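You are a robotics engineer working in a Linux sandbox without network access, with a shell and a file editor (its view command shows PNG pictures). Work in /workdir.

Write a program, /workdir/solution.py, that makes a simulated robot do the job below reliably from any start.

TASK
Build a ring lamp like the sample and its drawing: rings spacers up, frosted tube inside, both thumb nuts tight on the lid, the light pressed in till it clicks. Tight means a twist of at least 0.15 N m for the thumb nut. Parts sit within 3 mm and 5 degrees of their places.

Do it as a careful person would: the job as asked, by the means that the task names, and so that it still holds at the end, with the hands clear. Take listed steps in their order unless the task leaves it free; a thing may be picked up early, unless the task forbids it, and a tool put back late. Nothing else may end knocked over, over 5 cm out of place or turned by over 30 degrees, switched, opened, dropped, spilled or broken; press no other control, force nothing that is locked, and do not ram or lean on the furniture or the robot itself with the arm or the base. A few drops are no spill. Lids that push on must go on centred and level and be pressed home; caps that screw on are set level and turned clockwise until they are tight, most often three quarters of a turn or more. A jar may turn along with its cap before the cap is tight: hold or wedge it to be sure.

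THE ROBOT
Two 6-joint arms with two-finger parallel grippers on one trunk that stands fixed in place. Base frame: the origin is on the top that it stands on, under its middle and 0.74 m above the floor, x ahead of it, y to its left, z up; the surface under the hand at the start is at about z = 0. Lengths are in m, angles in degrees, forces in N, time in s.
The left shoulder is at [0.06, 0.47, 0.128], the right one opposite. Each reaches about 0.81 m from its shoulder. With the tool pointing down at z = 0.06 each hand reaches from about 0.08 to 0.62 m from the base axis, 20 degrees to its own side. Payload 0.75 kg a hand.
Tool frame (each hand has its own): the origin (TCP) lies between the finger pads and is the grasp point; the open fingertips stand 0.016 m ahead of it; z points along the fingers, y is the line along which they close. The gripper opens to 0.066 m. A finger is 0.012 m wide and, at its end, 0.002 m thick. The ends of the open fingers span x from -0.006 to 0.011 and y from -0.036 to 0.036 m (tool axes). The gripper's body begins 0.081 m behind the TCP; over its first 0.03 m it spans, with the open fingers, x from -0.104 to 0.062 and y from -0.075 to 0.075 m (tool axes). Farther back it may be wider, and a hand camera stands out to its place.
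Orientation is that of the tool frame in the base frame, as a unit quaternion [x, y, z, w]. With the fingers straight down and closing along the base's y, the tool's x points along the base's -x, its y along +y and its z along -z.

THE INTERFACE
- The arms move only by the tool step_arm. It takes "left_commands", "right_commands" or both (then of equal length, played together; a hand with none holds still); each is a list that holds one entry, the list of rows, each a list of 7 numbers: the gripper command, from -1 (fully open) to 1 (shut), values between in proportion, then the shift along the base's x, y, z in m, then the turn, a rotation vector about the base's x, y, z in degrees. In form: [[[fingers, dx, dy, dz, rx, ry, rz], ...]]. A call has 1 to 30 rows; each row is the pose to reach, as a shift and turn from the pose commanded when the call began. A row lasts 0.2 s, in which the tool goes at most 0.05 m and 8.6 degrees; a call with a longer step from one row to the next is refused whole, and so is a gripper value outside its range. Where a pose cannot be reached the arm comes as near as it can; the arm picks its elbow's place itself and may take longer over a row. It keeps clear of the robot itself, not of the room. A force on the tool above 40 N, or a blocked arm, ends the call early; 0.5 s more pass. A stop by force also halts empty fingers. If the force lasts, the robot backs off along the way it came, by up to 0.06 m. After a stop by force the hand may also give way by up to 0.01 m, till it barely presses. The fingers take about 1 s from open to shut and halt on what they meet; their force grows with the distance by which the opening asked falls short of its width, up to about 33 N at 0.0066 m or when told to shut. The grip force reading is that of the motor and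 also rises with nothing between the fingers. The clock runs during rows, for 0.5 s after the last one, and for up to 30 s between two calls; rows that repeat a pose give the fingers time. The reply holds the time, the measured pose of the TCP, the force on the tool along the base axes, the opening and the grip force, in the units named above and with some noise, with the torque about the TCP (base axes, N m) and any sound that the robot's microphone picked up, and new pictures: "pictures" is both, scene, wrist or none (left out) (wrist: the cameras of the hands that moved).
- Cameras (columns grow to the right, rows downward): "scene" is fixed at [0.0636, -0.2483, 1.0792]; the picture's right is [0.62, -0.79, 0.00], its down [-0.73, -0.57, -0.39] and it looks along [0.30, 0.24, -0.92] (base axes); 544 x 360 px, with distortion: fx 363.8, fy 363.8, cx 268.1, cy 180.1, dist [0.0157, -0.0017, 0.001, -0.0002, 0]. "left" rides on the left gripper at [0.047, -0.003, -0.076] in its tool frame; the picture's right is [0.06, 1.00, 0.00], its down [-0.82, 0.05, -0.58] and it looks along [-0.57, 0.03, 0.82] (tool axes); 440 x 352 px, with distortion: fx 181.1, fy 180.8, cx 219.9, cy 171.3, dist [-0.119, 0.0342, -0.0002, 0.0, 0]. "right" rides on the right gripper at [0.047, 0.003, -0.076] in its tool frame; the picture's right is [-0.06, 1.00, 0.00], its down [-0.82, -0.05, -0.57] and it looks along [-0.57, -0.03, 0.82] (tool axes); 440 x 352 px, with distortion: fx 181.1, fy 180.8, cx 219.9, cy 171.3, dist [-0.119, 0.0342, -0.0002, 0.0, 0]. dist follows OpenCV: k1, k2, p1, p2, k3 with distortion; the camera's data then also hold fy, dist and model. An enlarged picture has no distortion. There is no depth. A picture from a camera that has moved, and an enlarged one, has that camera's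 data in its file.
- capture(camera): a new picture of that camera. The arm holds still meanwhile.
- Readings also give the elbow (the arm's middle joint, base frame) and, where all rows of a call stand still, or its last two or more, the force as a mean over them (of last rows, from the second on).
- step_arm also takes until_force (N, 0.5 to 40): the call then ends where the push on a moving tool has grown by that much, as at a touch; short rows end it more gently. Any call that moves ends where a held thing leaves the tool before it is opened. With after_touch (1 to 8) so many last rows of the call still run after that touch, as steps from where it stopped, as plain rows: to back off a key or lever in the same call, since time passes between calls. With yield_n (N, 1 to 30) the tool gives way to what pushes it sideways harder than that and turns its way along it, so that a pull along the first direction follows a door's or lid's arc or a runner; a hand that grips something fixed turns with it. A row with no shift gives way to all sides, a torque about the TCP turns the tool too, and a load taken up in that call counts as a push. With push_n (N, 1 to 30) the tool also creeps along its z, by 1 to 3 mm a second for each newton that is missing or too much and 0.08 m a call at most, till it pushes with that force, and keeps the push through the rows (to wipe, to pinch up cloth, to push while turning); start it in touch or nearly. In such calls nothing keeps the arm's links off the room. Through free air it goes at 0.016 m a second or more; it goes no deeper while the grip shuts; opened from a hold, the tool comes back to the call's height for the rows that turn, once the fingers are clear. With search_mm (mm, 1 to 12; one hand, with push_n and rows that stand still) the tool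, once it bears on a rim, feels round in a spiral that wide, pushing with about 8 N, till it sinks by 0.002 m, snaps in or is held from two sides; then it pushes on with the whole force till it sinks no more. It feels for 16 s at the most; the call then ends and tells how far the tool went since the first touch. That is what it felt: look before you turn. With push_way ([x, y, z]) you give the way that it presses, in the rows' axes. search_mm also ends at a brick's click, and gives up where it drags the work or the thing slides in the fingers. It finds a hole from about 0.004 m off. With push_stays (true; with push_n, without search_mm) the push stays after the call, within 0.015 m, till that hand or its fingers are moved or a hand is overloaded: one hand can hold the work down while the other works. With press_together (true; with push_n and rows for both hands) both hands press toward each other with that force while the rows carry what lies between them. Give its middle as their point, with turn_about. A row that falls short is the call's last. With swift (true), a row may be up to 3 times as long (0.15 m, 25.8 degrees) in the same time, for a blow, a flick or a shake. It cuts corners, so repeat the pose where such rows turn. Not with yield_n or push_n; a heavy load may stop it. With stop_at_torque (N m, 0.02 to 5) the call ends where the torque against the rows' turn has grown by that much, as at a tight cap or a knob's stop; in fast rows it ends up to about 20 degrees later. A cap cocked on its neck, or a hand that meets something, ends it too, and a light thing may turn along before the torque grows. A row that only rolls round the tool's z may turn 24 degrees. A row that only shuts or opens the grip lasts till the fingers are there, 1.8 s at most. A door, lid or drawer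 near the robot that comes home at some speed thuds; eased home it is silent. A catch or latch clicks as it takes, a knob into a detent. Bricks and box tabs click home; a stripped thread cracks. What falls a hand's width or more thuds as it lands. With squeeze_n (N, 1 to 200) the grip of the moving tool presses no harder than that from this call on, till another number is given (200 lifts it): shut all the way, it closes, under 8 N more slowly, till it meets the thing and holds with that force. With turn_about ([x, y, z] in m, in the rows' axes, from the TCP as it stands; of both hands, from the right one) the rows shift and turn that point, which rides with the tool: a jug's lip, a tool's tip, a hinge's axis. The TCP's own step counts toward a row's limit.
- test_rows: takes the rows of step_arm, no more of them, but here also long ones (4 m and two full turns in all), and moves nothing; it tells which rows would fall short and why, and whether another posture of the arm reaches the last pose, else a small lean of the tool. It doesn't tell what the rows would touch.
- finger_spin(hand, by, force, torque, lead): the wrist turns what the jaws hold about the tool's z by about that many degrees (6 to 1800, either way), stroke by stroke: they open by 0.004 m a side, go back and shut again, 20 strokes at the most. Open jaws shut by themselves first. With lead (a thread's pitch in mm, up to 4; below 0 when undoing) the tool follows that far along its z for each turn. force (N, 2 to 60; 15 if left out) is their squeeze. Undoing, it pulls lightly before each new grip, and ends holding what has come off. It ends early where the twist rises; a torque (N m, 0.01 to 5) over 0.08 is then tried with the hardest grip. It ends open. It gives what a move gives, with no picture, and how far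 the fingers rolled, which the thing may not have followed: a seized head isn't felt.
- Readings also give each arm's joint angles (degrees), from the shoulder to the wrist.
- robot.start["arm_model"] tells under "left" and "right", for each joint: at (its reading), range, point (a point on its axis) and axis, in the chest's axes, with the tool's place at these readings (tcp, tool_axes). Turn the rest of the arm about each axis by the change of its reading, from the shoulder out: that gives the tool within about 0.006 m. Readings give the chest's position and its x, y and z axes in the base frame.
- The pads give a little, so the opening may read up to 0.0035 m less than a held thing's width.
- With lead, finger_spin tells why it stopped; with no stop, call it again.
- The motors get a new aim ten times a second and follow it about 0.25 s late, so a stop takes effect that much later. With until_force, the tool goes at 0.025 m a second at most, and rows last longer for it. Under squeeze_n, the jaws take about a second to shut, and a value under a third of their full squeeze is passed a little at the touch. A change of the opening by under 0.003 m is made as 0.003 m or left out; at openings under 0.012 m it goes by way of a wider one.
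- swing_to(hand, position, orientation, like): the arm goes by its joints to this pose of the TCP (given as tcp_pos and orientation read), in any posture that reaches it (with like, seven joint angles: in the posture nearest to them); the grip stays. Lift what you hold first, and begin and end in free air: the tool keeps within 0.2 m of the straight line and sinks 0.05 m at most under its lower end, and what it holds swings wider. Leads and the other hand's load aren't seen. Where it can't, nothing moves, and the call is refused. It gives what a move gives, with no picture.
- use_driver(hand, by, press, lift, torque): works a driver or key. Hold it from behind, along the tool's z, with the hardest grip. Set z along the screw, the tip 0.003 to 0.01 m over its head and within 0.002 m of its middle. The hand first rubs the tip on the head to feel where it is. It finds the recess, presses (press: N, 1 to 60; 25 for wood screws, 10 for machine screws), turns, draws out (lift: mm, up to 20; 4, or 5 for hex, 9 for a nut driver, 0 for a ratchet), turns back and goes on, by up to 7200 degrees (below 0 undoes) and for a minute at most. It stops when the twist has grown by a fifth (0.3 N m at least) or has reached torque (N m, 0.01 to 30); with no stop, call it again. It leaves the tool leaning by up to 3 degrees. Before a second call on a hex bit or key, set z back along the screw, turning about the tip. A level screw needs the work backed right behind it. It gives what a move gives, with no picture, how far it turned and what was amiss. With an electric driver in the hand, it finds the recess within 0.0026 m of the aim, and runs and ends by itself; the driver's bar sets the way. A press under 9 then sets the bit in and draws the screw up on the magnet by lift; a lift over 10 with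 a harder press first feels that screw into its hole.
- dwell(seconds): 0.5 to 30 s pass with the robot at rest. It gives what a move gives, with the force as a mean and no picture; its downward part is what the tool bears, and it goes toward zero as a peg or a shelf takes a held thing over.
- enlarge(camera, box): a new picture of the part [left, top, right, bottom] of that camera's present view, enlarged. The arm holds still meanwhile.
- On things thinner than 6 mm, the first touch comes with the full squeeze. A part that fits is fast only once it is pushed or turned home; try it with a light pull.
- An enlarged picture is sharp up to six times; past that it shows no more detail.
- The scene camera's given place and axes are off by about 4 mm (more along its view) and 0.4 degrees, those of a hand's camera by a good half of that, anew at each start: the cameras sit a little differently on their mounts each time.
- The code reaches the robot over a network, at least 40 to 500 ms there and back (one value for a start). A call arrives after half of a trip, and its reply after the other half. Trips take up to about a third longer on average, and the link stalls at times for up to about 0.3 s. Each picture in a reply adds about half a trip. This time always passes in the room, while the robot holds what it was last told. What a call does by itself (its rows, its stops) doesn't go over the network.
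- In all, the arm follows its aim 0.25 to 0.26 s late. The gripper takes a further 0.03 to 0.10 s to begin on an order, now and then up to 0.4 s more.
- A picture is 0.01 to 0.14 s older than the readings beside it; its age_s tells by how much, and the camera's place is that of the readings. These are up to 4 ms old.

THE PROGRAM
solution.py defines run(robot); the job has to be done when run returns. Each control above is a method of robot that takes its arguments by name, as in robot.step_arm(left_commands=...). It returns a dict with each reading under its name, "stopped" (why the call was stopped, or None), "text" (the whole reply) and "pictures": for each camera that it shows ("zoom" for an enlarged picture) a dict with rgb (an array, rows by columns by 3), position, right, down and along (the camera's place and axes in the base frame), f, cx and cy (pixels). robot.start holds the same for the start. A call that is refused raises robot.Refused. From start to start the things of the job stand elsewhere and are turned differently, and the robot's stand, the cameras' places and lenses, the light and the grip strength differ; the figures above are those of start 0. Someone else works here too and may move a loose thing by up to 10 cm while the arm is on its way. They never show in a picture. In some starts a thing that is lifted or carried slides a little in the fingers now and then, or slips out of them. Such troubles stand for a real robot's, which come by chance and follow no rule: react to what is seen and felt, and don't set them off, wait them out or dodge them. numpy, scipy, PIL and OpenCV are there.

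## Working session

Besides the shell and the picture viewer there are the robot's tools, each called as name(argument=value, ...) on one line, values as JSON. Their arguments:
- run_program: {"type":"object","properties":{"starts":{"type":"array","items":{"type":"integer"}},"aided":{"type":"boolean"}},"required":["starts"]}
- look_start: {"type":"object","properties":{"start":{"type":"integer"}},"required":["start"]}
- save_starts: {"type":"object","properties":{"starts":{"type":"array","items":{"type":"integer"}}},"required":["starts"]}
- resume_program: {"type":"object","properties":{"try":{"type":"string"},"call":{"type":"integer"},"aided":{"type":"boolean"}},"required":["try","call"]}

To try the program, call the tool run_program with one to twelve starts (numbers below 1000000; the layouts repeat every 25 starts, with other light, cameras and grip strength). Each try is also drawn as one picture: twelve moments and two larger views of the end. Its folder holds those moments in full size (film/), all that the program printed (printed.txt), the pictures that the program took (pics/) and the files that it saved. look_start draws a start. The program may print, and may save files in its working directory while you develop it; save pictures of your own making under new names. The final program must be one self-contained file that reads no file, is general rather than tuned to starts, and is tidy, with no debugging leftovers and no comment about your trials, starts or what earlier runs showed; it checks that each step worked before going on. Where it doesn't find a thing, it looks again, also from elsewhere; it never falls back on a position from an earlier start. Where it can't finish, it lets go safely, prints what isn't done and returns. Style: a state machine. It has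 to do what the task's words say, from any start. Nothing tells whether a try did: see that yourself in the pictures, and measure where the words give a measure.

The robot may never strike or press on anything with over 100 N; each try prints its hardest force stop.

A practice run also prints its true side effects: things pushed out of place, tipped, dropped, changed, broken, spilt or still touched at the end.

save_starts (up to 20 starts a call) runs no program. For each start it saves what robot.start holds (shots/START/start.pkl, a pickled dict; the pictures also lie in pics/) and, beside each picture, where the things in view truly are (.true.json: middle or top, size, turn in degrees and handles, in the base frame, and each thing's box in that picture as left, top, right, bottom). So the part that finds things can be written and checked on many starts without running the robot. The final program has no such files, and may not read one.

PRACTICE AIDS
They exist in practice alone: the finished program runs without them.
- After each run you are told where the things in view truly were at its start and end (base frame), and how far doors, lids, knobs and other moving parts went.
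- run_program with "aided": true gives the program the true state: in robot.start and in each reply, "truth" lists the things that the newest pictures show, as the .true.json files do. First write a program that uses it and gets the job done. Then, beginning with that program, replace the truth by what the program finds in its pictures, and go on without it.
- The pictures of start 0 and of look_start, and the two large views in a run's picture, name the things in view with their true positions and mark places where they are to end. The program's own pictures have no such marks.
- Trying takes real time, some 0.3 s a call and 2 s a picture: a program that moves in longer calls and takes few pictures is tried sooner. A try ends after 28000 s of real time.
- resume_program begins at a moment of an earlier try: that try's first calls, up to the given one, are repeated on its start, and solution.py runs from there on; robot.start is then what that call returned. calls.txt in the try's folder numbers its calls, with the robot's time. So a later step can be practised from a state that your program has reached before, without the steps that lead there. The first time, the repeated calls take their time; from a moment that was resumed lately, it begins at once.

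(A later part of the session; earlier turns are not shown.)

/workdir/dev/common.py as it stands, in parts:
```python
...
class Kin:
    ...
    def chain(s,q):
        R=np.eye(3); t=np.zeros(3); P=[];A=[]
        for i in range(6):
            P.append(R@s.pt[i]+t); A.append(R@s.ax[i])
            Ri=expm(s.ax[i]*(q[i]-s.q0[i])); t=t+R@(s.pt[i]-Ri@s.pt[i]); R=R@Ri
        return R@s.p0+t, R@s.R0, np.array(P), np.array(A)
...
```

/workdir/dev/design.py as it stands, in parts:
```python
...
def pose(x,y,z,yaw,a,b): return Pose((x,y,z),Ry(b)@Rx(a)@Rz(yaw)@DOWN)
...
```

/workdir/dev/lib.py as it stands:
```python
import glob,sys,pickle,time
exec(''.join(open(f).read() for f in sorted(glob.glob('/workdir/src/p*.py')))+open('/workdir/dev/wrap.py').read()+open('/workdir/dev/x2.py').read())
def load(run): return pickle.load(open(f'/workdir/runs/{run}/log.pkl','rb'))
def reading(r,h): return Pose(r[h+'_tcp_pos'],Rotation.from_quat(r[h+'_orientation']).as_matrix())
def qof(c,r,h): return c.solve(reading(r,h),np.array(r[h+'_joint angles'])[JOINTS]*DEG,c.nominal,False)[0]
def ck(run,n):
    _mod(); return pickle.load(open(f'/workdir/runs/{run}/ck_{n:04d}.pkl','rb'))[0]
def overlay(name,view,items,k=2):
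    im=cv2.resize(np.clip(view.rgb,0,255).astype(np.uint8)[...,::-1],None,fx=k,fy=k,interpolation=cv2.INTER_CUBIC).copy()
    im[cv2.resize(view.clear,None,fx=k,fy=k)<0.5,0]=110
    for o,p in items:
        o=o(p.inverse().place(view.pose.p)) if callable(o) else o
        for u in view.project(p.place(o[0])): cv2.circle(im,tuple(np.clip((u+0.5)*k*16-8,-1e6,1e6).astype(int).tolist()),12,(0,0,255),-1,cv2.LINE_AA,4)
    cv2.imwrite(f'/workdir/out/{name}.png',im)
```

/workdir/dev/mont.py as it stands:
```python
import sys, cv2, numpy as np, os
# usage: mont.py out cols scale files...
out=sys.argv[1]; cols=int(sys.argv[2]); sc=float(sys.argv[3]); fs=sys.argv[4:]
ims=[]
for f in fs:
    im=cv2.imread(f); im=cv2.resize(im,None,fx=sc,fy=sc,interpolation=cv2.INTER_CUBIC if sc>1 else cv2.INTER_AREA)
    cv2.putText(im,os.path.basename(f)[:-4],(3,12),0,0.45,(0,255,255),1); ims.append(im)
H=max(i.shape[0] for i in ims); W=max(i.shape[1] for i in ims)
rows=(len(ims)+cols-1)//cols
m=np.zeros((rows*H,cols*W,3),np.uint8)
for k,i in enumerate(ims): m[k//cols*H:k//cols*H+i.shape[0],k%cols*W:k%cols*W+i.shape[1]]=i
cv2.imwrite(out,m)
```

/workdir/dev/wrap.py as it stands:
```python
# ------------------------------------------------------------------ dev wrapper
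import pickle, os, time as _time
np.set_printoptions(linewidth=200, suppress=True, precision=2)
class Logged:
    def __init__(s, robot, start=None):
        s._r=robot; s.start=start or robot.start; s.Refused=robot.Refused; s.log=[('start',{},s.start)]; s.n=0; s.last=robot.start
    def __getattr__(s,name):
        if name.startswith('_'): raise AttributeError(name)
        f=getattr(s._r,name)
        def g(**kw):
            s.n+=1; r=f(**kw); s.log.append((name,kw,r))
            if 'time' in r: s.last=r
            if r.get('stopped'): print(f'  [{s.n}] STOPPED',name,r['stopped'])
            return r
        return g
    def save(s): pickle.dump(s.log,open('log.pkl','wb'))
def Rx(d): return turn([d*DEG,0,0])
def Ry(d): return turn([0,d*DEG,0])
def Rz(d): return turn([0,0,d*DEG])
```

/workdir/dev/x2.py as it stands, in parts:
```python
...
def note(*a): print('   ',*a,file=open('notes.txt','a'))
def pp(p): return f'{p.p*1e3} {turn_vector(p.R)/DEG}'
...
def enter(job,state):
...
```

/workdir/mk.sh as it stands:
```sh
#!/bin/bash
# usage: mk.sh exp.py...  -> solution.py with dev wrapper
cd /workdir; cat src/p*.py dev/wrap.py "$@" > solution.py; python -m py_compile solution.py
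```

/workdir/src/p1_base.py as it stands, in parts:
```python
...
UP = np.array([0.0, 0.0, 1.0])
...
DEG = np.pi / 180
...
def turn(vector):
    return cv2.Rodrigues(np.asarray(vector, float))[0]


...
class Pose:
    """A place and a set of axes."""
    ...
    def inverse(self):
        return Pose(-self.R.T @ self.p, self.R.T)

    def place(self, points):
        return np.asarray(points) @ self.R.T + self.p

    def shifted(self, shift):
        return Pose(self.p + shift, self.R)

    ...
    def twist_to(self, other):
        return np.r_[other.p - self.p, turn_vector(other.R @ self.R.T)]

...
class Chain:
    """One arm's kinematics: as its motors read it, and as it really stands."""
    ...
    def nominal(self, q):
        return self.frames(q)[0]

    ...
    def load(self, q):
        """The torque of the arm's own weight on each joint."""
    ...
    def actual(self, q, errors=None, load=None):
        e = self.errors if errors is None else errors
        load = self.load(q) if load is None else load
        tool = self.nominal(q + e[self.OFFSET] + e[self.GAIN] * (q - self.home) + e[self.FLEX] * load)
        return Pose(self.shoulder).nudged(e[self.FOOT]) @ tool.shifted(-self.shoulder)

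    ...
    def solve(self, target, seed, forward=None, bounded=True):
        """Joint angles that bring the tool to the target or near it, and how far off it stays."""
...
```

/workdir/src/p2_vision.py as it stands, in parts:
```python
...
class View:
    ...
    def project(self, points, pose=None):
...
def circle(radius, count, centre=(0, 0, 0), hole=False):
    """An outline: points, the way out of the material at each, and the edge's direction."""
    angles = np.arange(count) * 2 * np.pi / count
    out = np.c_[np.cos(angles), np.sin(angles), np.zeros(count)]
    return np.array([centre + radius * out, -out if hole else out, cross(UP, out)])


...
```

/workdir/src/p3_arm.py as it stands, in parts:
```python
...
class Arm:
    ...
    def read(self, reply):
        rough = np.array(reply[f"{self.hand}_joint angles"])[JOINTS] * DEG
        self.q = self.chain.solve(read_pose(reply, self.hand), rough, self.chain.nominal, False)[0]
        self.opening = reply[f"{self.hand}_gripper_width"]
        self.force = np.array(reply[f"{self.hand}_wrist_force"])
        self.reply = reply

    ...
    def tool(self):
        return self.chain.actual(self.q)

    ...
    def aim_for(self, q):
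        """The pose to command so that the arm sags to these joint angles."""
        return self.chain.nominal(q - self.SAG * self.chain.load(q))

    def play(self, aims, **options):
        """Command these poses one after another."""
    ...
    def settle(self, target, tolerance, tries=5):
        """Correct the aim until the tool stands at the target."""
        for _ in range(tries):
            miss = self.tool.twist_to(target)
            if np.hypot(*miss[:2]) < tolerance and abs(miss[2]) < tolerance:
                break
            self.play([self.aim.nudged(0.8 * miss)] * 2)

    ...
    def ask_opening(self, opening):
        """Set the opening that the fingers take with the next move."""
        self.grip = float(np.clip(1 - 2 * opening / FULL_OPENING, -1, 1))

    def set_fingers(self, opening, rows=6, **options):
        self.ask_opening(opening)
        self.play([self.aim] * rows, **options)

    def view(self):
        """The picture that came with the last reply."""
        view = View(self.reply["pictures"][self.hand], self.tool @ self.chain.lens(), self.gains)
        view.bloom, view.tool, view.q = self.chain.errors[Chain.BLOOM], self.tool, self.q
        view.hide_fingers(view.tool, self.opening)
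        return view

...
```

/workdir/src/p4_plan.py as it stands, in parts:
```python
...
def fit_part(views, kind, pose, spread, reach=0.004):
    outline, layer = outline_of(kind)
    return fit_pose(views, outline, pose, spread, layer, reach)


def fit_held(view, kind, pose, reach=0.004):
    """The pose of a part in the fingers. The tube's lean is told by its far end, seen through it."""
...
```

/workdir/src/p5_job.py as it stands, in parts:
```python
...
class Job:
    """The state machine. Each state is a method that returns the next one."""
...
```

resume_program(try="025_start5", call=392, aided=true)

```text
start 5: the program ran to its end; ended at 1392 s after 6 calls; force stops 0; side effects: rl nut0 is still touched; picture: runs/026_start5/film.png
truly, at the start (base frame, m): lamp base middle [0.345, 0.033, 0.078], turned -87.0 degrees; frosted tube middle [0.323, -0.328, 0.055], turned -110.0 degrees; lamp lid middle [0.229, 0.497, 0.005], turned 14.0 degrees; small lamp ring middle [0.179, -0.105, 0.007], turned -37.0 degrees; medium lamp ring middle [0.25, 0.33, 0.007], turned -127.0 degrees; large lamp ring middle [0.424, -0.157, 0.007], turned -79.0 degrees; widest lamp ring middle [0.43, 0.2, 0.007], turned -20.0 degrees; widest lamp ring middle [0.188, -0.295, 0.007], turned -84.0 degrees; large lamp ring middle [0.458, 0.369, 0.007], turned -43.0 degrees; medium lamp ring middle [0.533, -0.331, 0.007], turned -116.0 degrees; small lamp ring middle [0.276, 0.19, 0.007], turned -173.0 degrees; thumb nut middle [0.197, 0.057, 0.008], turned -117.0 degrees; thumb nut middle [0.242, 0.025, 0.008], turned -87.0 degrees; lamp light middle [0.477, -0.044, 0.018], turned -89.0 degrees
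truly, at the end (base frame, m): lamp base middle [0.351, 0.037, 0.078], turned -95.0 degrees; frosted tube middle [0.352, 0.036, 0.081], turned 177.0 degrees; lamp lid middle [0.351, 0.038, 0.142], turned 85.0 degrees; small lamp ring middle [0.351, 0.038, 0.131], turned -95.0 degrees; medium lamp ring middle [0.351, 0.037, 0.047], turned -95.0 degrees; large lamp ring middle [0.351, 0.038, 0.103], turned -95.0 degrees; widest lamp ring middle [0.351, 0.037, 0.075], turned -95.0 degrees; widest lamp ring middle [0.351, 0.037, 0.089], turned 85.0 degrees; large lamp ring middle [0.351, 0.037, 0.061], turned -95.0 degrees; medium lamp ring middle [0.351, 0.038, 0.117], turned -95.0 degrees; small lamp ring middle [0.351, 0.037, 0.033], turned -94.0 degrees; thumb nut middle [0.354, 0.073, 0.16], turned -129.0 degrees; thumb nut middle [0.242, 0.025, 0.008], turned -87.0 degrees; lamp light middle [0.477, -0.044, 0.018], turned -89.0 degrees; large engraved plate middle [0.195, -0.78, 0.064], turned -90.0 degrees; large drilled plate middle [0.327, -0.78, 0.057], turned -90.0 degrees
  [398] STOPPED step_arm stopped in row 9 (left hand): the held thing left the tool; the commanded pose is now the measured one
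Setback: the left arm stopped: stopped in row 9 (left hand): the held thing left the tool; the commanded pose is now the measured one
cpu 1
```

```bash
cd /workdir && cat runs/026_start5/notes.txt; python - <<'E'
import pickle
L=pickle.load(open('runs/026_start5/log.pkl','rb'))
print(L[-1][2]['text'][:1200]); print([k for k in L[-1][2]])
print(L[-2][2]['text'][:700])
E
ls runs/026_start5/pics; python dev/mont.py out/m.png 3 1.0 runs/026_start5/pics/*.png
```

```text
[392] t=1377 step 10 bring
    in hand [ 0.78 -0.99  1.98  0.    0.   -0.  ] 0.67 31
    lamp [-0.41  0.94  0.   -0.    0.    0.  ] 0.69 46
[394] t=1382 step 10 screw
    stroke 9.0 0 [-0.71 -2.31  4.78  0.38  0.2   0.18] [0. 0. 0. 0. 0. 0.] [ 4.8 -8.7  1.4]
    stroke 9.0 14 [ 0.36 -0.62  8.63  0.01  0.25 -0.34] [ 0.64  2.08  3.8  -0.34 -0.18 -0.16] [  6.5 -11.    2.6]
    stroke -5.0 0 [ 0.04 -0.2  -3.03 -0.5  -0.26 -0.16] [ 0.43  2.45  4.02 -0.35 -0.33  0.04] [ 6.3 -8.1  1.1]
    ([([0.345, 0.033, 0.078], -87.0, 0), ([0.343, 0.069, 0.16], -124.0, 0)], None)
[397] t=1389 step 10 finish
    SETBACK the left arm stopped: stopped in row 9 (left hand): the held thing left the tool; the commanded pose is now the measured one
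time: 1392.0
left_tcp_pos: [0.3385, 0.071, 0.1709]
left_orientation: [-0.077, 0.997, 0.009, 0.007]
left_wrist_force: [-2.8, -0.3, 0.2]
left_moment: [0.15, 0.02, -0.07]
left_gripper_width: 0.0
left_grip_force: 17.3
left_joint angles: [55.6, 26.8, 0.0, 62.9, -1.2, 90.9, 64.5]
left_elbow: [0.167, 0.3151, 0.3691]
right_tcp_pos: [0.264, -0.4067, 0.2504]
right_orientation: [-0.035, 0.999, -0.023, -0.015]
right_wrist_force: [0.7, -0.2, 0.5]
right_moment: [0.02, 0.0, -0.02]
right_gripper_width: 0.0659
right_grip_force: 0.0
right_joint angles: [19.2, -25.8, 0.0, 110.8, -2.0, 97.4, 14.9]
right_elbow: [-0.013, -0.4949, 0.4243]
left joints allow a turn about the tool's z of: [240.0, -110.0]
chest position: [0.0002, 0.0, 0.128]
chest axes: [[1.0, 0.0, 0.0], [0.0, 1.0, 0.0], [0.0, 0.0, 1.0]]
stopped in row 9 (left hand): the held thing left the tool; the commanded pose is now the measured one
['stopped', 'text', 'time', 'left_tcp_pos', 'left_orientation', 'left_wrist_force', 'left_moment', 'left_gripper_width', 'left_grip_force', 'left_joint angles', 'left_elbow', 'right_tcp_pos', 'right_orientation', 'right_wrist_force', 'right_moment', 'right_gripper_width', 'right_grip_force', 'right_joint angles', 'right_elbow', "left joints allow a turn about the tool's z of", 'chest position', 'chest axes', 'stopped in row 9 (left hand)', 'truth', 'pictures']
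time: 1389.3
left_tcp_pos: [0.3445, 0.0715, 0.1698]
left_orientation: [0.465, 0.885, 0.01, 0.006]
left_wrist_force: [6.3, -8.1, 1.1]
left_moment: [0.1, 0.1, -0.05]
left_gripper_width: 0.0212
left_grip_force: 33.5
left_joint angles: [55.0, 27.0, 0.0, 62.8, -1.3, 90.1, -0.5]
left_elbow: [0.169, 0.315, 0.3679]
right_tcp_pos: [0.264, -0.4067, 0.2503]
right_orientation: [-0.035, 0.999, -0.023, -0.015]
right_wrist_force: [0.0, -0.2, 0.8]
right_moment: [0.02, -0.03, -0.05]
right_gripper_width: 0.0659
right_grip_force: 0.0
right_joint angles: [19.2, -25.8, 0.0, 110.8, -2.0, 97.4, 14.9]
right_elbow: [-0.013, -0.4949, 0.4243]
left joints allow a turn about the tool's z of: [170.0, -170.0]
chest positi
450_left.json
450_left.png
454_left.json
454_left.png
455_left.json
455_left.png
```

View /workdir/out/m.png

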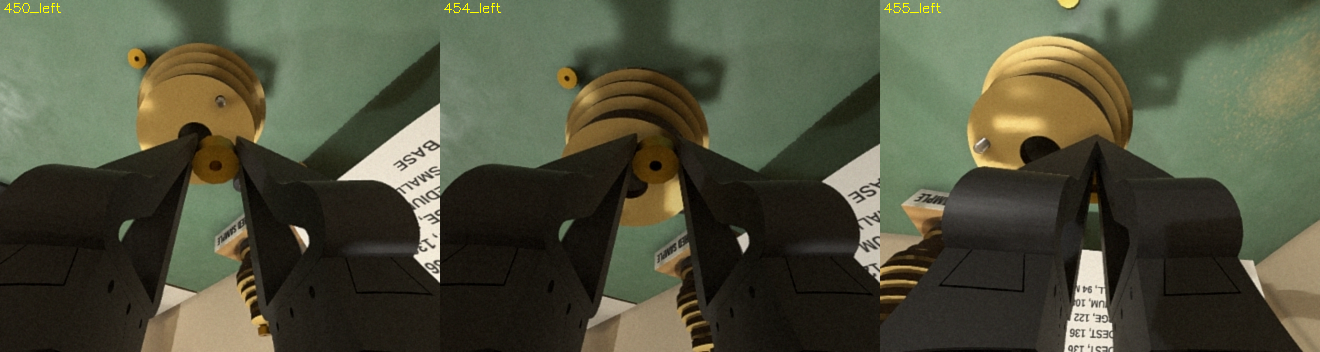

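```bash
cd /workdir && python - <<'E'
import pickle
for run in ('025_start5','026_start5'):
    L=pickle.load(open(f'runs/{run}/log.pkl','rb'))
    print([(r['left_gripper_width'],r['left_grip_force']) for _,_,r in L[-11:]])
E
grep -hE -A1 "bring|opening" runs/022_start5/notes.txt runs/022_start2/notes.txt | grep -E "in hand|opening" | cut -c1-80 | head -40
cat > dev/v4.py <<'E'
__name__='x'; exec(open('/workdir/dev/lib.py').read())
L=load('026_start5'); j=ck('025_start5',392); a=j.arms[0]
for n in (1,5):
    a.read(L[n][2]); v=a.view(); f=fit_held(v,'nut',v.tool@j.held); print((v.tool.inverse()@f.pose).p*1e3,f.share)
ims=[]
for n in (5,6):
    a.read(L[n][2]); v=a.view(); k=6; c=np.array([216,165])
    g=cv2.resize(np.clip(255*(v.rgb/160)**0.6,0,255).astype(np.uint8)[...,::-1][c[1]-55:c[1]+55,c[0]-55:c[0]+55],None,fx=k,fy=k,interpolation=cv2.INTER_CUBIC).copy()
    for x,col in ((-0.006,(255,0,0)),(0,(0,255,0)),(0.006,(0,0,255))):
      for s in (-1,1):
        for u in v.project(v.tool.place([(x,s*a.opening/2,z) for z in np.arange(-0.016,0.0161,0.004)])): cv2.circle(g,tuple((((u-c+55)+0.5)*k).astype(int).tolist()),2,col,-1)
    ims.append(g)
cv2.imwrite('out/m.png',np.hstack(ims))
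E
python dev/v4.py
```

```text
[(0.0417, 0.2), (0.0417, 0.0), (0.0224, 33.0), (0.0212, 32.6), (0.0212, 32.7), (0.0212, 33.5), (0.0212, 32.9), (0.0212, 33.2), (0.0212, 32.9), (0.0212, 32.5), (0.0212, 32.3)]
[(0.0212, 33.3), (0.0212, 33.5), (0.0212, 32.9), (0.0212, 32.7), (0.0212, 32.7), (0.0212, 33.5), (0.0, 17.3)]
    opening 0.0193 0.021 [ 0.34  1.13  0.05 -0.12  0.06  0.07]
    in hand [ 0.13  0.47 -0.12 -0.73 -0.19 -0.14] 0.77 75
    opening 0.0263 0.02797 [-0.15 -0.04 -0.23  0.07 -0.06 -0.11]
    in hand [-0.11  0.36  0.14  0.09 -0.   -0.12] 0.73 74
    opening 0.0334 0.034949999999999995 [-0.3   0.54  0.03  0.   -0.06 -0.01]
    in hand [-0.14  0.34  0.11  0.01 -0.45 -0.14] 0.72 73
    opening 0.0404 0.04195 [-0.69  0.94 -1.04  0.23  0.27 -0.17]
    in hand [-0.39  0.    0.02  0.04  0.03 -0.21] 0.8 65
    opening 0.0404 0.04195 [-0.35  0.87  0.42  0.15 -0.02  0.31]
    opening 0.0404 0.04195 [-0.59 -0.04 -0.05  0.06  0.2   0.56]
    in hand [-0.01  0.24 -0.39 -0.04  0.05  0.21] 0.91 94
    opening 0.0334 0.034949999999999995 [-0.45 -0.37  0.55 -0.15 -0.07 -0.2 ]
    in hand [ 0.15 -0.19  0.58  0.58 -0.85 -0.09] 0.76 75
    opening 0.0263 0.02797 [-0.34 -0.57 -0.05  0.1  -0.06  0.  ]
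    in hand [ 0.   -0.18  0.29  0.2  -0.79  0.07] 0.91 86
    opening 0.0194 0.021 [-1.    0.59 -0.72  0.03  0.14 -0.39]
    in hand [-0.08 -0.14  0.09 -0.35  0.05 -0.38] 0.79 78
    opening 0.0462 0.0478 [-0.07  0.02 -0.71  0.09  0.1   0.18]
    opening 0.0459 0.0478 [-0.48  0.08 -0.77 -0.02  0.15  0.07]
    opening 0.0195 0.021 [ 0.11  0.74 -0.31  0.19 -0.11 -0.09]
    in hand [-0.07 -0.16 -0.26 -0.59 -0.11 -0.02] 0.8 78
    opening 0.0265 0.02797 [-0.97  0.81 -0.5   0.16  0.38 -0.03]
    in hand [-0.48 -0.2  -0.19 -0.33 -0.47  0.35] 0.76 76
    opening 0.0335 0.034949999999999995 [-0.01  0.48  0.09 -0.05 -0.16 -0.  ]
    in hand [-0.34 -0.2   0.54  0.6  -1.35 -0.15] 0.57 51
    opening 0.0348 0.034949999999999995 [-1.1  -0.28 -0.92 -0.21 -0.14 -0.09]
    in hand [ 3.71  2.45  0.01  0.2  -0.75 -4.05] 0.81 72
    opening 0.0406 0.04195 [-1.37  1.1  -1.37  0.28  0.39  0.2 ]
    in hand [ 0.01  0.15 -0.01  0.02 -0.04  0.04] 0.85 68
    opening 0.0406 0.04195 [ 0.09 -0.13  0.77  0.27 -0.15 -0.06]
    in hand [ 0.38  0.17 -0.02  0.06  0.06  0.2 ] 0.68 54
    opening 0.0406 0.04195 [ 0.24 -0.25  0.73 -0.03 -0.17 -0.18]
    in hand [ 0.22  0.18  0.17 -0.16 -0.09  0.38] 0.68 54
    opening 0.0406 0.04195 [-1.   -0.49 -0.18 -0.29  0.25  0.02]
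    in hand [-0.    0.2   0.02 -0.29  0.16  0.14] 0.69 54
[-1.73  0.12  0.75] 0.6739130434782609
[-2.96  0.17  2.37] 0.6595744680851063
```

View /workdir/out/m.png

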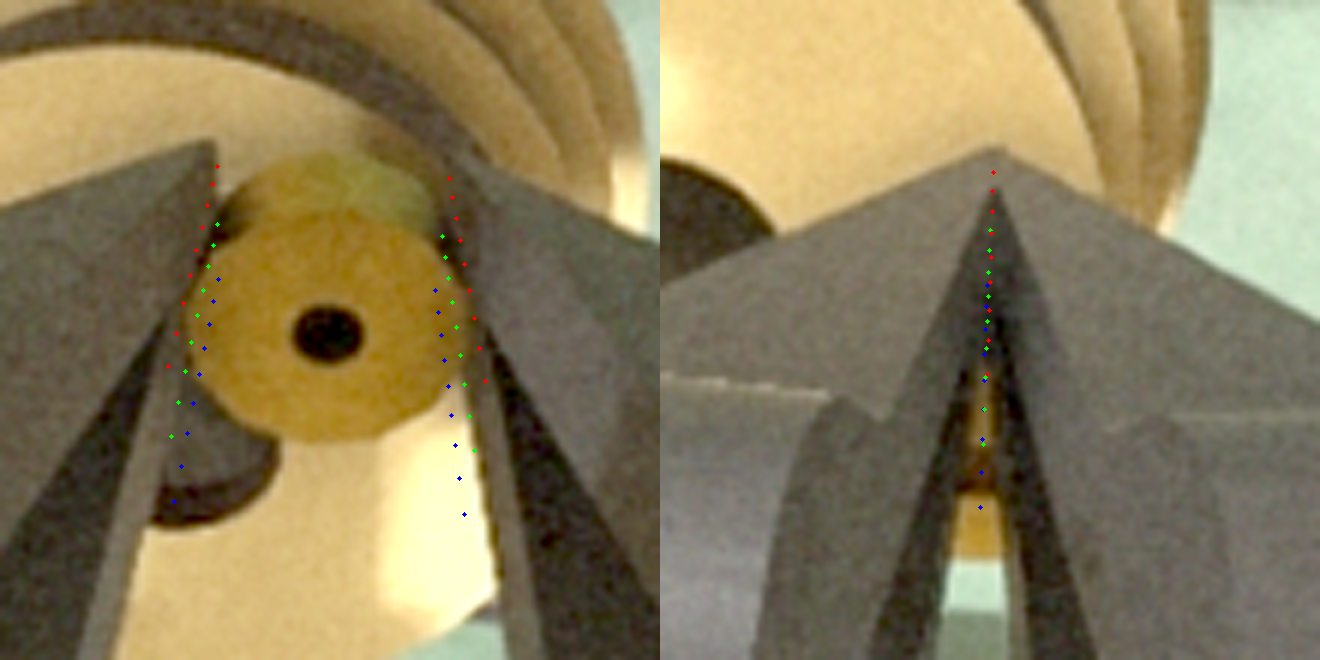

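```bash
cd /workdir && cat > dev/v5.py <<'E'
__name__='x'; exec(open('/workdir/dev/lib.py').read())
j=ck('025_start5',392)
for a in j.arms:
    c=a.chain; print(c.tool.inverse().place(c.points[5])*1e3, c.tool.R.T@c.axes[5], c.errors[Chain.MOUNT]*U)
    for q5 in (-2,0,2):
        q=np.array([1,.4,1,0,1.6,q5]); print(pp(c.actual(q)))
E
python dev/v5.py
cat > dev/r.py <<'E'
RESUME=('025_start5',392,'bring')
def tr(job,name='thumb nut'):
    r=job.robot.last
    return [(t['centre'],t['yaw'],t['tilt']) for t in r.get('truth',[]) if t['name'] in (name,'lamp base') and t['centre'][2]>0.05]
def screw(self):
    arm,mouth=self.plan.arm,self.mouth()
    miss=self.enter(mouth,0.005)
    arm.set_fingers(0.034,pictures='wrist'); note(tr(self))
    enter(self,self.finish)
    target=mouth.shifted(-0.004*UP)@self.plan.grasp.tool
    arm.settle(target,0.0007,4); note('centred',target.twist_to(arm.tool)*U)
    for by in (360,720,1800):
        t=arm.reply['time']
        arm.read(self.robot.finger_spin(hand=arm.hand,by=by,lead=1.0,force=12,torque=0.2)); note(arm.reply['text'].split('chest axes')[1][50:],arm.reply['time']-t,arm.opening)
        note(target.twist_to(arm.tool)*U,arm.q/DEG)
        self.robot.step_arm(left_commands=[[[0,0,0,0,0,0,0]]],pictures='wrist'); note(tr(self))
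Job.screw=screw
E
./mk.sh dev/x2.py dev/r.py
```

```text
[  0.03  -0.05 -95.02] [-0. -0. -1.] [ 0.45  2.64  0.86 -0.16  0.19 -0.02]
[329.62  53.69 234.44] [171.69   9.62   4.52]
[329.91  53.66 234.54] [ 85.13 150.47  -7.69]
[329.84  53.93 234.42] [  83.49 -158.38   13.31]
[ -0.05  -0.02 -95.02] [ 0. -0.  1.] [ 0.28  1.21 -6.81 -0.26  0.05  0.01]
[328.41 -44.92 238.16] [-168.35   18.57   -4.75]
[328.42 -44.8  238.21] [-76.13 153.32  10.74]
[328.38 -44.86 238.17] [ -91.26 -152.55  -17.01]
```

resume_program(try="025_start5", call=392, aided=true)

```text
start 5: the program ran to its end; ended at 1582 s after 16 calls; force stops 0; side effects: none; picture: runs/027_start5/film.png
truly, at the start (base frame, m): lamp base middle [0.345, 0.033, 0.078], turned -87.0 degrees; frosted tube middle [0.323, -0.328, 0.055], turned -110.0 degrees; lamp lid middle [0.229, 0.497, 0.005], turned 14.0 degrees; small lamp ring middle [0.179, -0.105, 0.007], turned -37.0 degrees; medium lamp ring middle [0.25, 0.33, 0.007], turned -127.0 degrees; large lamp ring middle [0.424, -0.157, 0.007], turned -79.0 degrees; widest lamp ring middle [0.43, 0.2, 0.007], turned -20.0 degrees; widest lamp ring middle [0.188, -0.295, 0.007], turned -84.0 degrees; large lamp ring middle [0.458, 0.369, 0.007], turned -43.0 degrees; medium lamp ring middle [0.533, -0.331, 0.007], turned -116.0 degrees; small lamp ring middle [0.276, 0.19, 0.007], turned -173.0 degrees; thumb nut middle [0.197, 0.057, 0.008], turned -117.0 degrees; thumb nut middle [0.242, 0.025, 0.008], turned -87.0 degrees; lamp light middle [0.477, -0.044, 0.018], turned -89.0 degrees
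truly, at the end (base frame, m): lamp base middle [0.345, 0.033, 0.078], turned -87.0 degrees; frosted tube middle [0.344, 0.034, 0.081], turned -176.0 degrees; lamp lid middle [0.344, 0.034, 0.142], turned 93.0 degrees; small lamp ring middle [0.345, 0.033, 0.131], turned -87.0 degrees; medium lamp ring middle [0.345, 0.033, 0.047], turned -87.0 degrees; large lamp ring middle [0.345, 0.033, 0.103], turned -87.0 degrees; widest lamp ring middle [0.345, 0.033, 0.075], turned -87.0 degrees; widest lamp ring middle [0.345, 0.033, 0.089], turned 93.0 degrees; large lamp ring middle [0.345, 0.033, 0.061], turned -87.0 degrees; medium lamp ring middle [0.345, 0.033, 0.117], turned -87.0 degrees; small lamp ring middle [0.345, 0.033, 0.033], turned -86.0 degrees; thumb nut middle [0.343, 0.069, 0.159], turned 40.0 degrees; thumb nut middle [0.242, 0.025, 0.008], turned -87.0 degrees; lamp light middle [0.477, -0.044, 0.018], turned -89.0 degrees; large engraved plate middle [0.195, -0.78, 0.064], turned -90.0 degrees; large drilled plate middle [0.327, -0.78, 0.057], turned -90.0 degrees
  [403] STOPPED finger_spin the arm has no room for the strokes
  [407] STOPPED finger_spin the force on the tool changed by as much as was asked; the commanded pose is now the measured one
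cpu 1
```

```bash
cd /workdir && cat runs/027_start5/notes.txt
```

```text
[392] t=1377 step 10 bring
    in hand [ 0.77 -1.11  1.97 -0.    0.   -0.  ] 0.65 30
    lamp [-0.46  0.88  0.    0.    0.    0.  ] 0.67 45
[394] t=1382 step 10 screw
    stroke 9.0 0 [-0.68 -2.37  5.57  0.33  0.1   0.18] [0. 0. 0. 0. 0. 0.] [ 3.9 -7.5  1.3]
    stroke 9.0 14 [ 0.2  -0.19  7.91  0.06  0.1   0.02] [ 0.61  2.14  3.08 -0.29 -0.09 -0.16] [  6.5 -11.    2.5]
    stroke -5.0 0 [ 0.07 -0.16 -3.05 -0.25 -0.    0.09] [ 0.49  2.25  3.74 -0.33 -0.15 -0.17] [ 6.3 -8.9  3. ]
    [([0.345, 0.033, 0.078], -87.0, 0), ([0.343, 0.069, 0.16], -124.0, 0)]
[398] t=1392 step 10 finish
    centred [ 0.97 -0.51  0.11 -0.27 -0.02 -0.05]
    0]]
fingers rolled: 246.0
strokes: 6
stopped: the arm has no room for the strokes 43.700000000000045 0.0225
    [  -1.36    0.97    1.18   -0.55    0.79 -159.42] [  55.07   27.92   60.87   -1.29   92.15 -159.57]
    [([0.345, 0.033, 0.078], -87.0, 0), ([0.343, 0.069, 0.16], -7.0, 0)]
    0]]
fingers rolled: 182.0
strokes: 4 74.90000000000009 0.066
    [   0.93   -0.78    6.38   -0.2     0.32 -150.31] [  54.99   28.31   59.23   -1.35   93.01 -150.53]
    [([0.345, 0.033, 0.078], -87.0, 0), ([0.343, 0.069, 0.159], 174.0, 0)]
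    0]]
stopped: the force on the tool changed by as much as was asked; the commanded pose is now the measured one
fingers rolled: 157.0
strokes: 3 64.0 0.0657
    [   0.06   -2.84    4.84   -0.54    1.12 -175.04] [  55.27   29.07   58.27   -1.48   93.74 -175.  ]
    [([0.345, 0.033, 0.078], -87.0, 0), ([0.343, 0.069, 0.159], 40.0, 0)]
```

```bash
cd /workdir && cat > dev/r.py <<'E'
RESUME=('027_start5',398,'screw')
def tr(job,name='thumb nut'):
    r=job.robot.last
    return [(t['centre'],t['yaw'],t['tilt']) for t in r.get('truth',[]) if t['name'] in (name,'lamp base') and t['centre'][2]>0.05]
def screw(self):
    arm,mouth=self.plan.arm,self.mouth()
    target=mouth.shifted(-0.004*UP)@self.plan.grasp.tool
    def roll(d,drop=0,rest=2,**o):
        z=arm.aim.R[:,2]; a0=arm.aim
        aims=[Pose(a0.p-drop*x*UP,turn(z*x*d*DEG)@a0.R) for x in np.linspace(0,1,int(abs(d)/8)+2)[1:]]
        arm.play(aims+aims[-1:]*rest,pictures='wrist',**o)
        note('roll',d,(arm.tool.p-target.p)*1e3,'q6',round(arm.q[5]/DEG,1),'lag',round((arm.chain.nominal(arm.q).twist_to(arm.aim)[3:]@z)/DEG,2),arm.force,arm.reply['left_moment'],arm.opening,tr(self))
    def centre():
        for _ in range(4):
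            miss=target.p-arm.tool.p
            if np.linalg.norm(miss)<0.0008: break
            arm.play([arm.aim.shifted(0.8*miss)]*2)
        note('centred',(arm.tool.p-target.p)*1e3)
    roll(-140)
    for k in range(8):
        centre(); arm.set_fingers(0,squeeze_n=8)
        for part in range(2):
            roll(140,0.0004); target=target.shifted(-0.0004*UP)
            if abs(arm.reply['left_moment'][2])>0.17: break
        else:
            arm.set_fingers(0.036); roll(-280); continue
        break
    enter(self,self.finish)
    arm.set_fingers(0.036); roll(-100); centre(); arm.set_fingers(0,squeeze_n=20)
    for k in range(12): roll(3,rest=3)
    arm.set_fingers(0.036); roll(1)
Job.screw=screw
E
./mk.sh dev/x2.py dev/r.py
```

```text
(no output)
```

resume_program(try="027_start5", call=398, aided=true)

```text
start 5: the program ran to its end; ended at 1472 s after 27 calls; force stops 0; side effects: none; picture: runs/028_start5/film.png
truly, at the start (base frame, m): lamp base middle [0.345, 0.033, 0.078], turned -87.0 degrees; frosted tube middle [0.323, -0.328, 0.055], turned -110.0 degrees; lamp lid middle [0.229, 0.497, 0.005], turned 14.0 degrees; small lamp ring middle [0.179, -0.105, 0.007], turned -37.0 degrees; medium lamp ring middle [0.25, 0.33, 0.007], turned -127.0 degrees; large lamp ring middle [0.424, -0.157, 0.007], turned -79.0 degrees; widest lamp ring middle [0.43, 0.2, 0.007], turned -20.0 degrees; widest lamp ring middle [0.188, -0.295, 0.007], turned -84.0 degrees; large lamp ring middle [0.458, 0.369, 0.007], turned -43.0 degrees; medium lamp ring middle [0.533, -0.331, 0.007], turned -116.0 degrees; small lamp ring middle [0.276, 0.19, 0.007], turned -173.0 degrees; thumb nut middle [0.197, 0.057, 0.008], turned -117.0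 degrees; thumb nut middle [0.242, 0.025, 0.008], turned -87.0 degrees; lamp light middle [0.477, -0.044, 0.018], turned -89.0 degrees
truly, at the end (base frame, m): lamp base middle [0.36, 0.041, 0.078], turned -101.0 degrees; frosted tube middle [0.36, 0.041, 0.081], turned 170.0 degrees; lamp lid middle [0.36, 0.042, 0.142], turned 79.0 degrees; small lamp ring middle [0.36, 0.042, 0.131], turned -101.0 degrees; medium lamp ring middle [0.36, 0.041, 0.047], turned -101.0 degrees; large lamp ring middle [0.36, 0.041, 0.103], turned -101.0 degrees; widest lamp ring middle [0.36, 0.041, 0.075], turned -101.0 degrees; widest lamp ring middle [0.36, 0.041, 0.089], turned 79.0 degrees; large lamp ring middle [0.36, 0.041, 0.061], turned -101.0 degrees; medium lamp ring middle [0.36, 0.041, 0.117], turned -101.0 degrees; small lamp ring middle [0.36, 0.041, 0.033], turned -101.0 degrees; thumb nut middle [0.367, 0.077, 0.159], turned 59.0 degrees; thumb nut middle [0.242, 0.025, 0.008], turned -87.0 degrees; large engraved plate middle [0.195, -0.78, 0.064], turned -90.0 degrees; large drilled plate middle [0.327, -0.78, 0.057], turned -90.0 degrees
  [425] STOPPED step_arm stopped in row 19 (left hand): the held thing left the tool; the commanded pose is now the measured one
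Setback: the left arm stopped: stopped in row 19 (left hand): the held thing left the tool; the commanded pose is now the measured one
cpu 1
```

```bash
cd /workdir && cat runs/028_start5/notes.txt
```

```text
[398] t=1392 step 10 screw
    roll -140 [-0.97  2.37 -1.99] q6 139.1 lag -0.44 [ 2.1 -3.5  0.2] [-0.01, 0.04, -0.11] 0.0342 [([0.345, 0.033, 0.078], -87.0, 0), ([0.343, 0.069, 0.16], -124.0, 0)]
    centred [ 1.14 -0.39  3.33]
    roll 140 [-0.05  0.37  1.91] q6 -0.2 lag 0.22 [-2.9  2.8  0.9] [-0.05, -0.04, 0.08] 0.0219 [([0.345, 0.033, 0.078], -87.0, 0), ([0.343, 0.069, 0.16], 100.0, 0)]
    roll 140 [ 1.06 -0.14  2.02] q6 -140.4 lag 0.12 [-1.5  2.6  1.1] [0.04, -0.01, 0.12] 0.0219 [([0.345, 0.033, 0.078], -87.0, 0), ([0.343, 0.069, 0.16], -39.0, 0)]
    roll -280 [ 0.96 -1.    0.83] q6 138.8 lag -0.75 [-1.1  0.2  0.7] [0.08, 0.02, -0.09] 0.0359 [([0.345, 0.033, 0.078], -87.0, 0), ([0.343, 0.069, 0.16], -39.0, 0)]
    centred [-0.46  1.08 -2.09]
    roll 140 [ 0.57  0.27 -1.1 ] q6 -0.0 lag 0.37 [-2.6  3.5 -1.8] [-0.2, -0.06, 0.1] 0.0219 [([0.346, 0.036, 0.078], -84.0, 0), ([0.342, 0.072, 0.159], -169.0, 0)]
    roll 140 [-1.77  2.82 -0.72] q6 -140.1 lag 0.33 [-3.1  5.3 -1.1] [-0.13, 0.0, 0.13] 0.0219 [([0.346, 0.036, 0.078], -85.0, 0), ([0.343, 0.072, 0.159], 51.0, 0)]
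    roll -280 [-0.37  0.89  1.11] q6 139.1 lag -0.44 [ 2.3 -2.4  0.5] [0.04, -0.02, -0.07] 0.0359 [([0.347, 0.036, 0.078], -85.0, 0), ([0.343, 0.072, 0.159], 51.0, 0)]
    centred [ 0.15 -0.91  1.02]
    SETBACK the left arm stopped: stopped in row 19 (left hand): the held thing left the tool; the commanded pose is now the measured one
```

```bash
cd /workdir && cat > dev/r.py <<'E'
RESUME=('027_start5',398,'screw')
def tr(job,name='thumb nut'):
    r=job.robot.last
    return [(t['centre'],t['yaw'],t['tilt']) for t in r.get('truth',[]) if t['name'] in (name,'lamp base') and t['centre'][2]>0.05]
def roll(arm,to,rest=2,drop=0,**o):
    a=arm.goal; p0=arm.chain.actual(a)
    b=arm.chain.solve(p0.shifted(-drop*UP),a,bounded=False)[0]; b[5]=to*DEG
    aims=[arm.aim_for(a+x*(b-a)) for x in np.linspace(0,1,int(abs(b[5]-a[5])/DEG/8)+2)[1:]]; arm.goal=b
    arm.play(aims+aims[-1:]*rest,pictures='wrist',**o)
def screw(self):
    arm,mouth=self.plan.arm,self.mouth()
    nut=mouth.shifted(-0.004*UP)
    def say(w): note(w,(arm.tool.p-mouth.p)*1e3,'q6',round(arm.q[5]/DEG,1),'lag',round((arm.goal[5]-arm.q[5])/DEG,2),arm.force,arm.reply['left_moment'],arm.opening,tr(self))
    def centre(nut):
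        v=arm.view(); f=fit_part([v],'nut',nut,[0.01,0.01,0.001,1e-6,1e-6,1e-6]); note('nut',(f.pose.p-mouth.p)*1e3,round(f.share,2)); nut=f.pose
        target=Pose(nut.p+0.0025*UP-0.001*arm.tool.R[:,0],arm.tool.R)
        arm.settle(target,0.001,4); arm.goal=arm.q; say('centred')
        return nut
    arm.goal=arm.q; roll(arm,140); say('back')
    for k in range(9):
        nut=centre(nut); arm.aim0=None; arm.ask_opening(0); arm.play([arm.aim_for(arm.q)]*5,squeeze_n=10); say('shut')
        for to in (0,-140):
            roll(arm,to,drop=0.001); say('fwd'); nut=nut.shifted(-0.0004*UP)
            if abs(arm.reply['left_moment'][2])>0.19: break
        else:
            arm.set_fingers(0.036,rows=4); arm.goal=arm.q; roll(arm,140); say('back'); continue
        break
    enter(self,self.finish)
    arm.set_fingers(0.036); arm.goal=arm.q; roll(arm,60); nut=centre(nut); arm.ask_opening(0); arm.play([arm.aim_for(arm.q)]*6,squeeze_n=25)
    for k in range(8): roll(arm,60-3*k-3,rest=3); say('t')
    arm.set_fingers(0.036); roll(arm,30); say('end')
Job.screw=screw
E
./mk.sh dev/x2.py dev/r.py
```

```text
(no output)
```

resume_program(try="027_start5", call=398, aided=true)

```text
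start 5: the program ran to its end; ended at 1679 s after 97 calls; force stops 0; side effects: none; picture: runs/029_start5/film.png
truly, at the start (base frame, m): lamp base middle [0.345, 0.033, 0.078], turned -87.0 degrees; frosted tube middle [0.323, -0.328, 0.055], turned -110.0 degrees; lamp lid middle [0.229, 0.497, 0.005], turned 14.0 degrees; small lamp ring middle [0.179, -0.105, 0.007], turned -37.0 degrees; medium lamp ring middle [0.25, 0.33, 0.007], turned -127.0 degrees; large lamp ring middle [0.424, -0.157, 0.007], turned -79.0 degrees; widest lamp ring middle [0.43, 0.2, 0.007], turned -20.0 degrees; widest lamp ring middle [0.188, -0.295, 0.007], turned -84.0 degrees; large lamp ring middle [0.458, 0.369, 0.007], turned -43.0 degrees; medium lamp ring middle [0.533, -0.331, 0.007], turned -116.0 degrees; small lamp ring middle [0.276, 0.19, 0.007], turned -173.0 degrees; thumb nut middle [0.197, 0.057, 0.008], turned -117.0 degrees; thumb nut middle [0.242, 0.025, 0.008], turned -87.0 degrees; lamp light middle [0.477, -0.044, 0.018], turned -89.0 degrees
truly, at the end (base frame, m): lamp base middle [0.34, 0.052, 0.078], turned -62.0 degrees; frosted tube middle [0.342, 0.053, 0.081], turned -147.0 degrees; lamp lid middle [0.34, 0.052, 0.142], turned 117.0 degrees; small lamp ring middle [0.341, 0.052, 0.131], turned -63.0 degrees; medium lamp ring middle [0.341, 0.052, 0.047], turned -62.0 degrees; large lamp ring middle [0.34, 0.051, 0.103], turned -62.0 degrees; widest lamp ring middle [0.341, 0.052, 0.075], turned -63.0 degrees; widest lamp ring middle [0.341, 0.052, 0.089], turned 118.0 degrees; large lamp ring middle [0.341, 0.052, 0.061], turned -62.0 degrees; medium lamp ring middle [0.341, 0.052, 0.117], turned -63.0 degrees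; small lamp ring middle [0.341, 0.051, 0.033], turned -62.0 degrees; thumb nut middle [0.324, 0.084, 0.155], turned -43.0 degrees; thumb nut middle [0.242, 0.025, 0.008], turned -87.0 degrees; lamp light middle [0.477, -0.044, 0.018], turned -89.0 degrees; large engraved plate middle [0.195, -0.78, 0.064], turned -90.0 degrees; large drilled plate middle [0.327, -0.78, 0.057], turned -90.0 degrees
cpu 1
```

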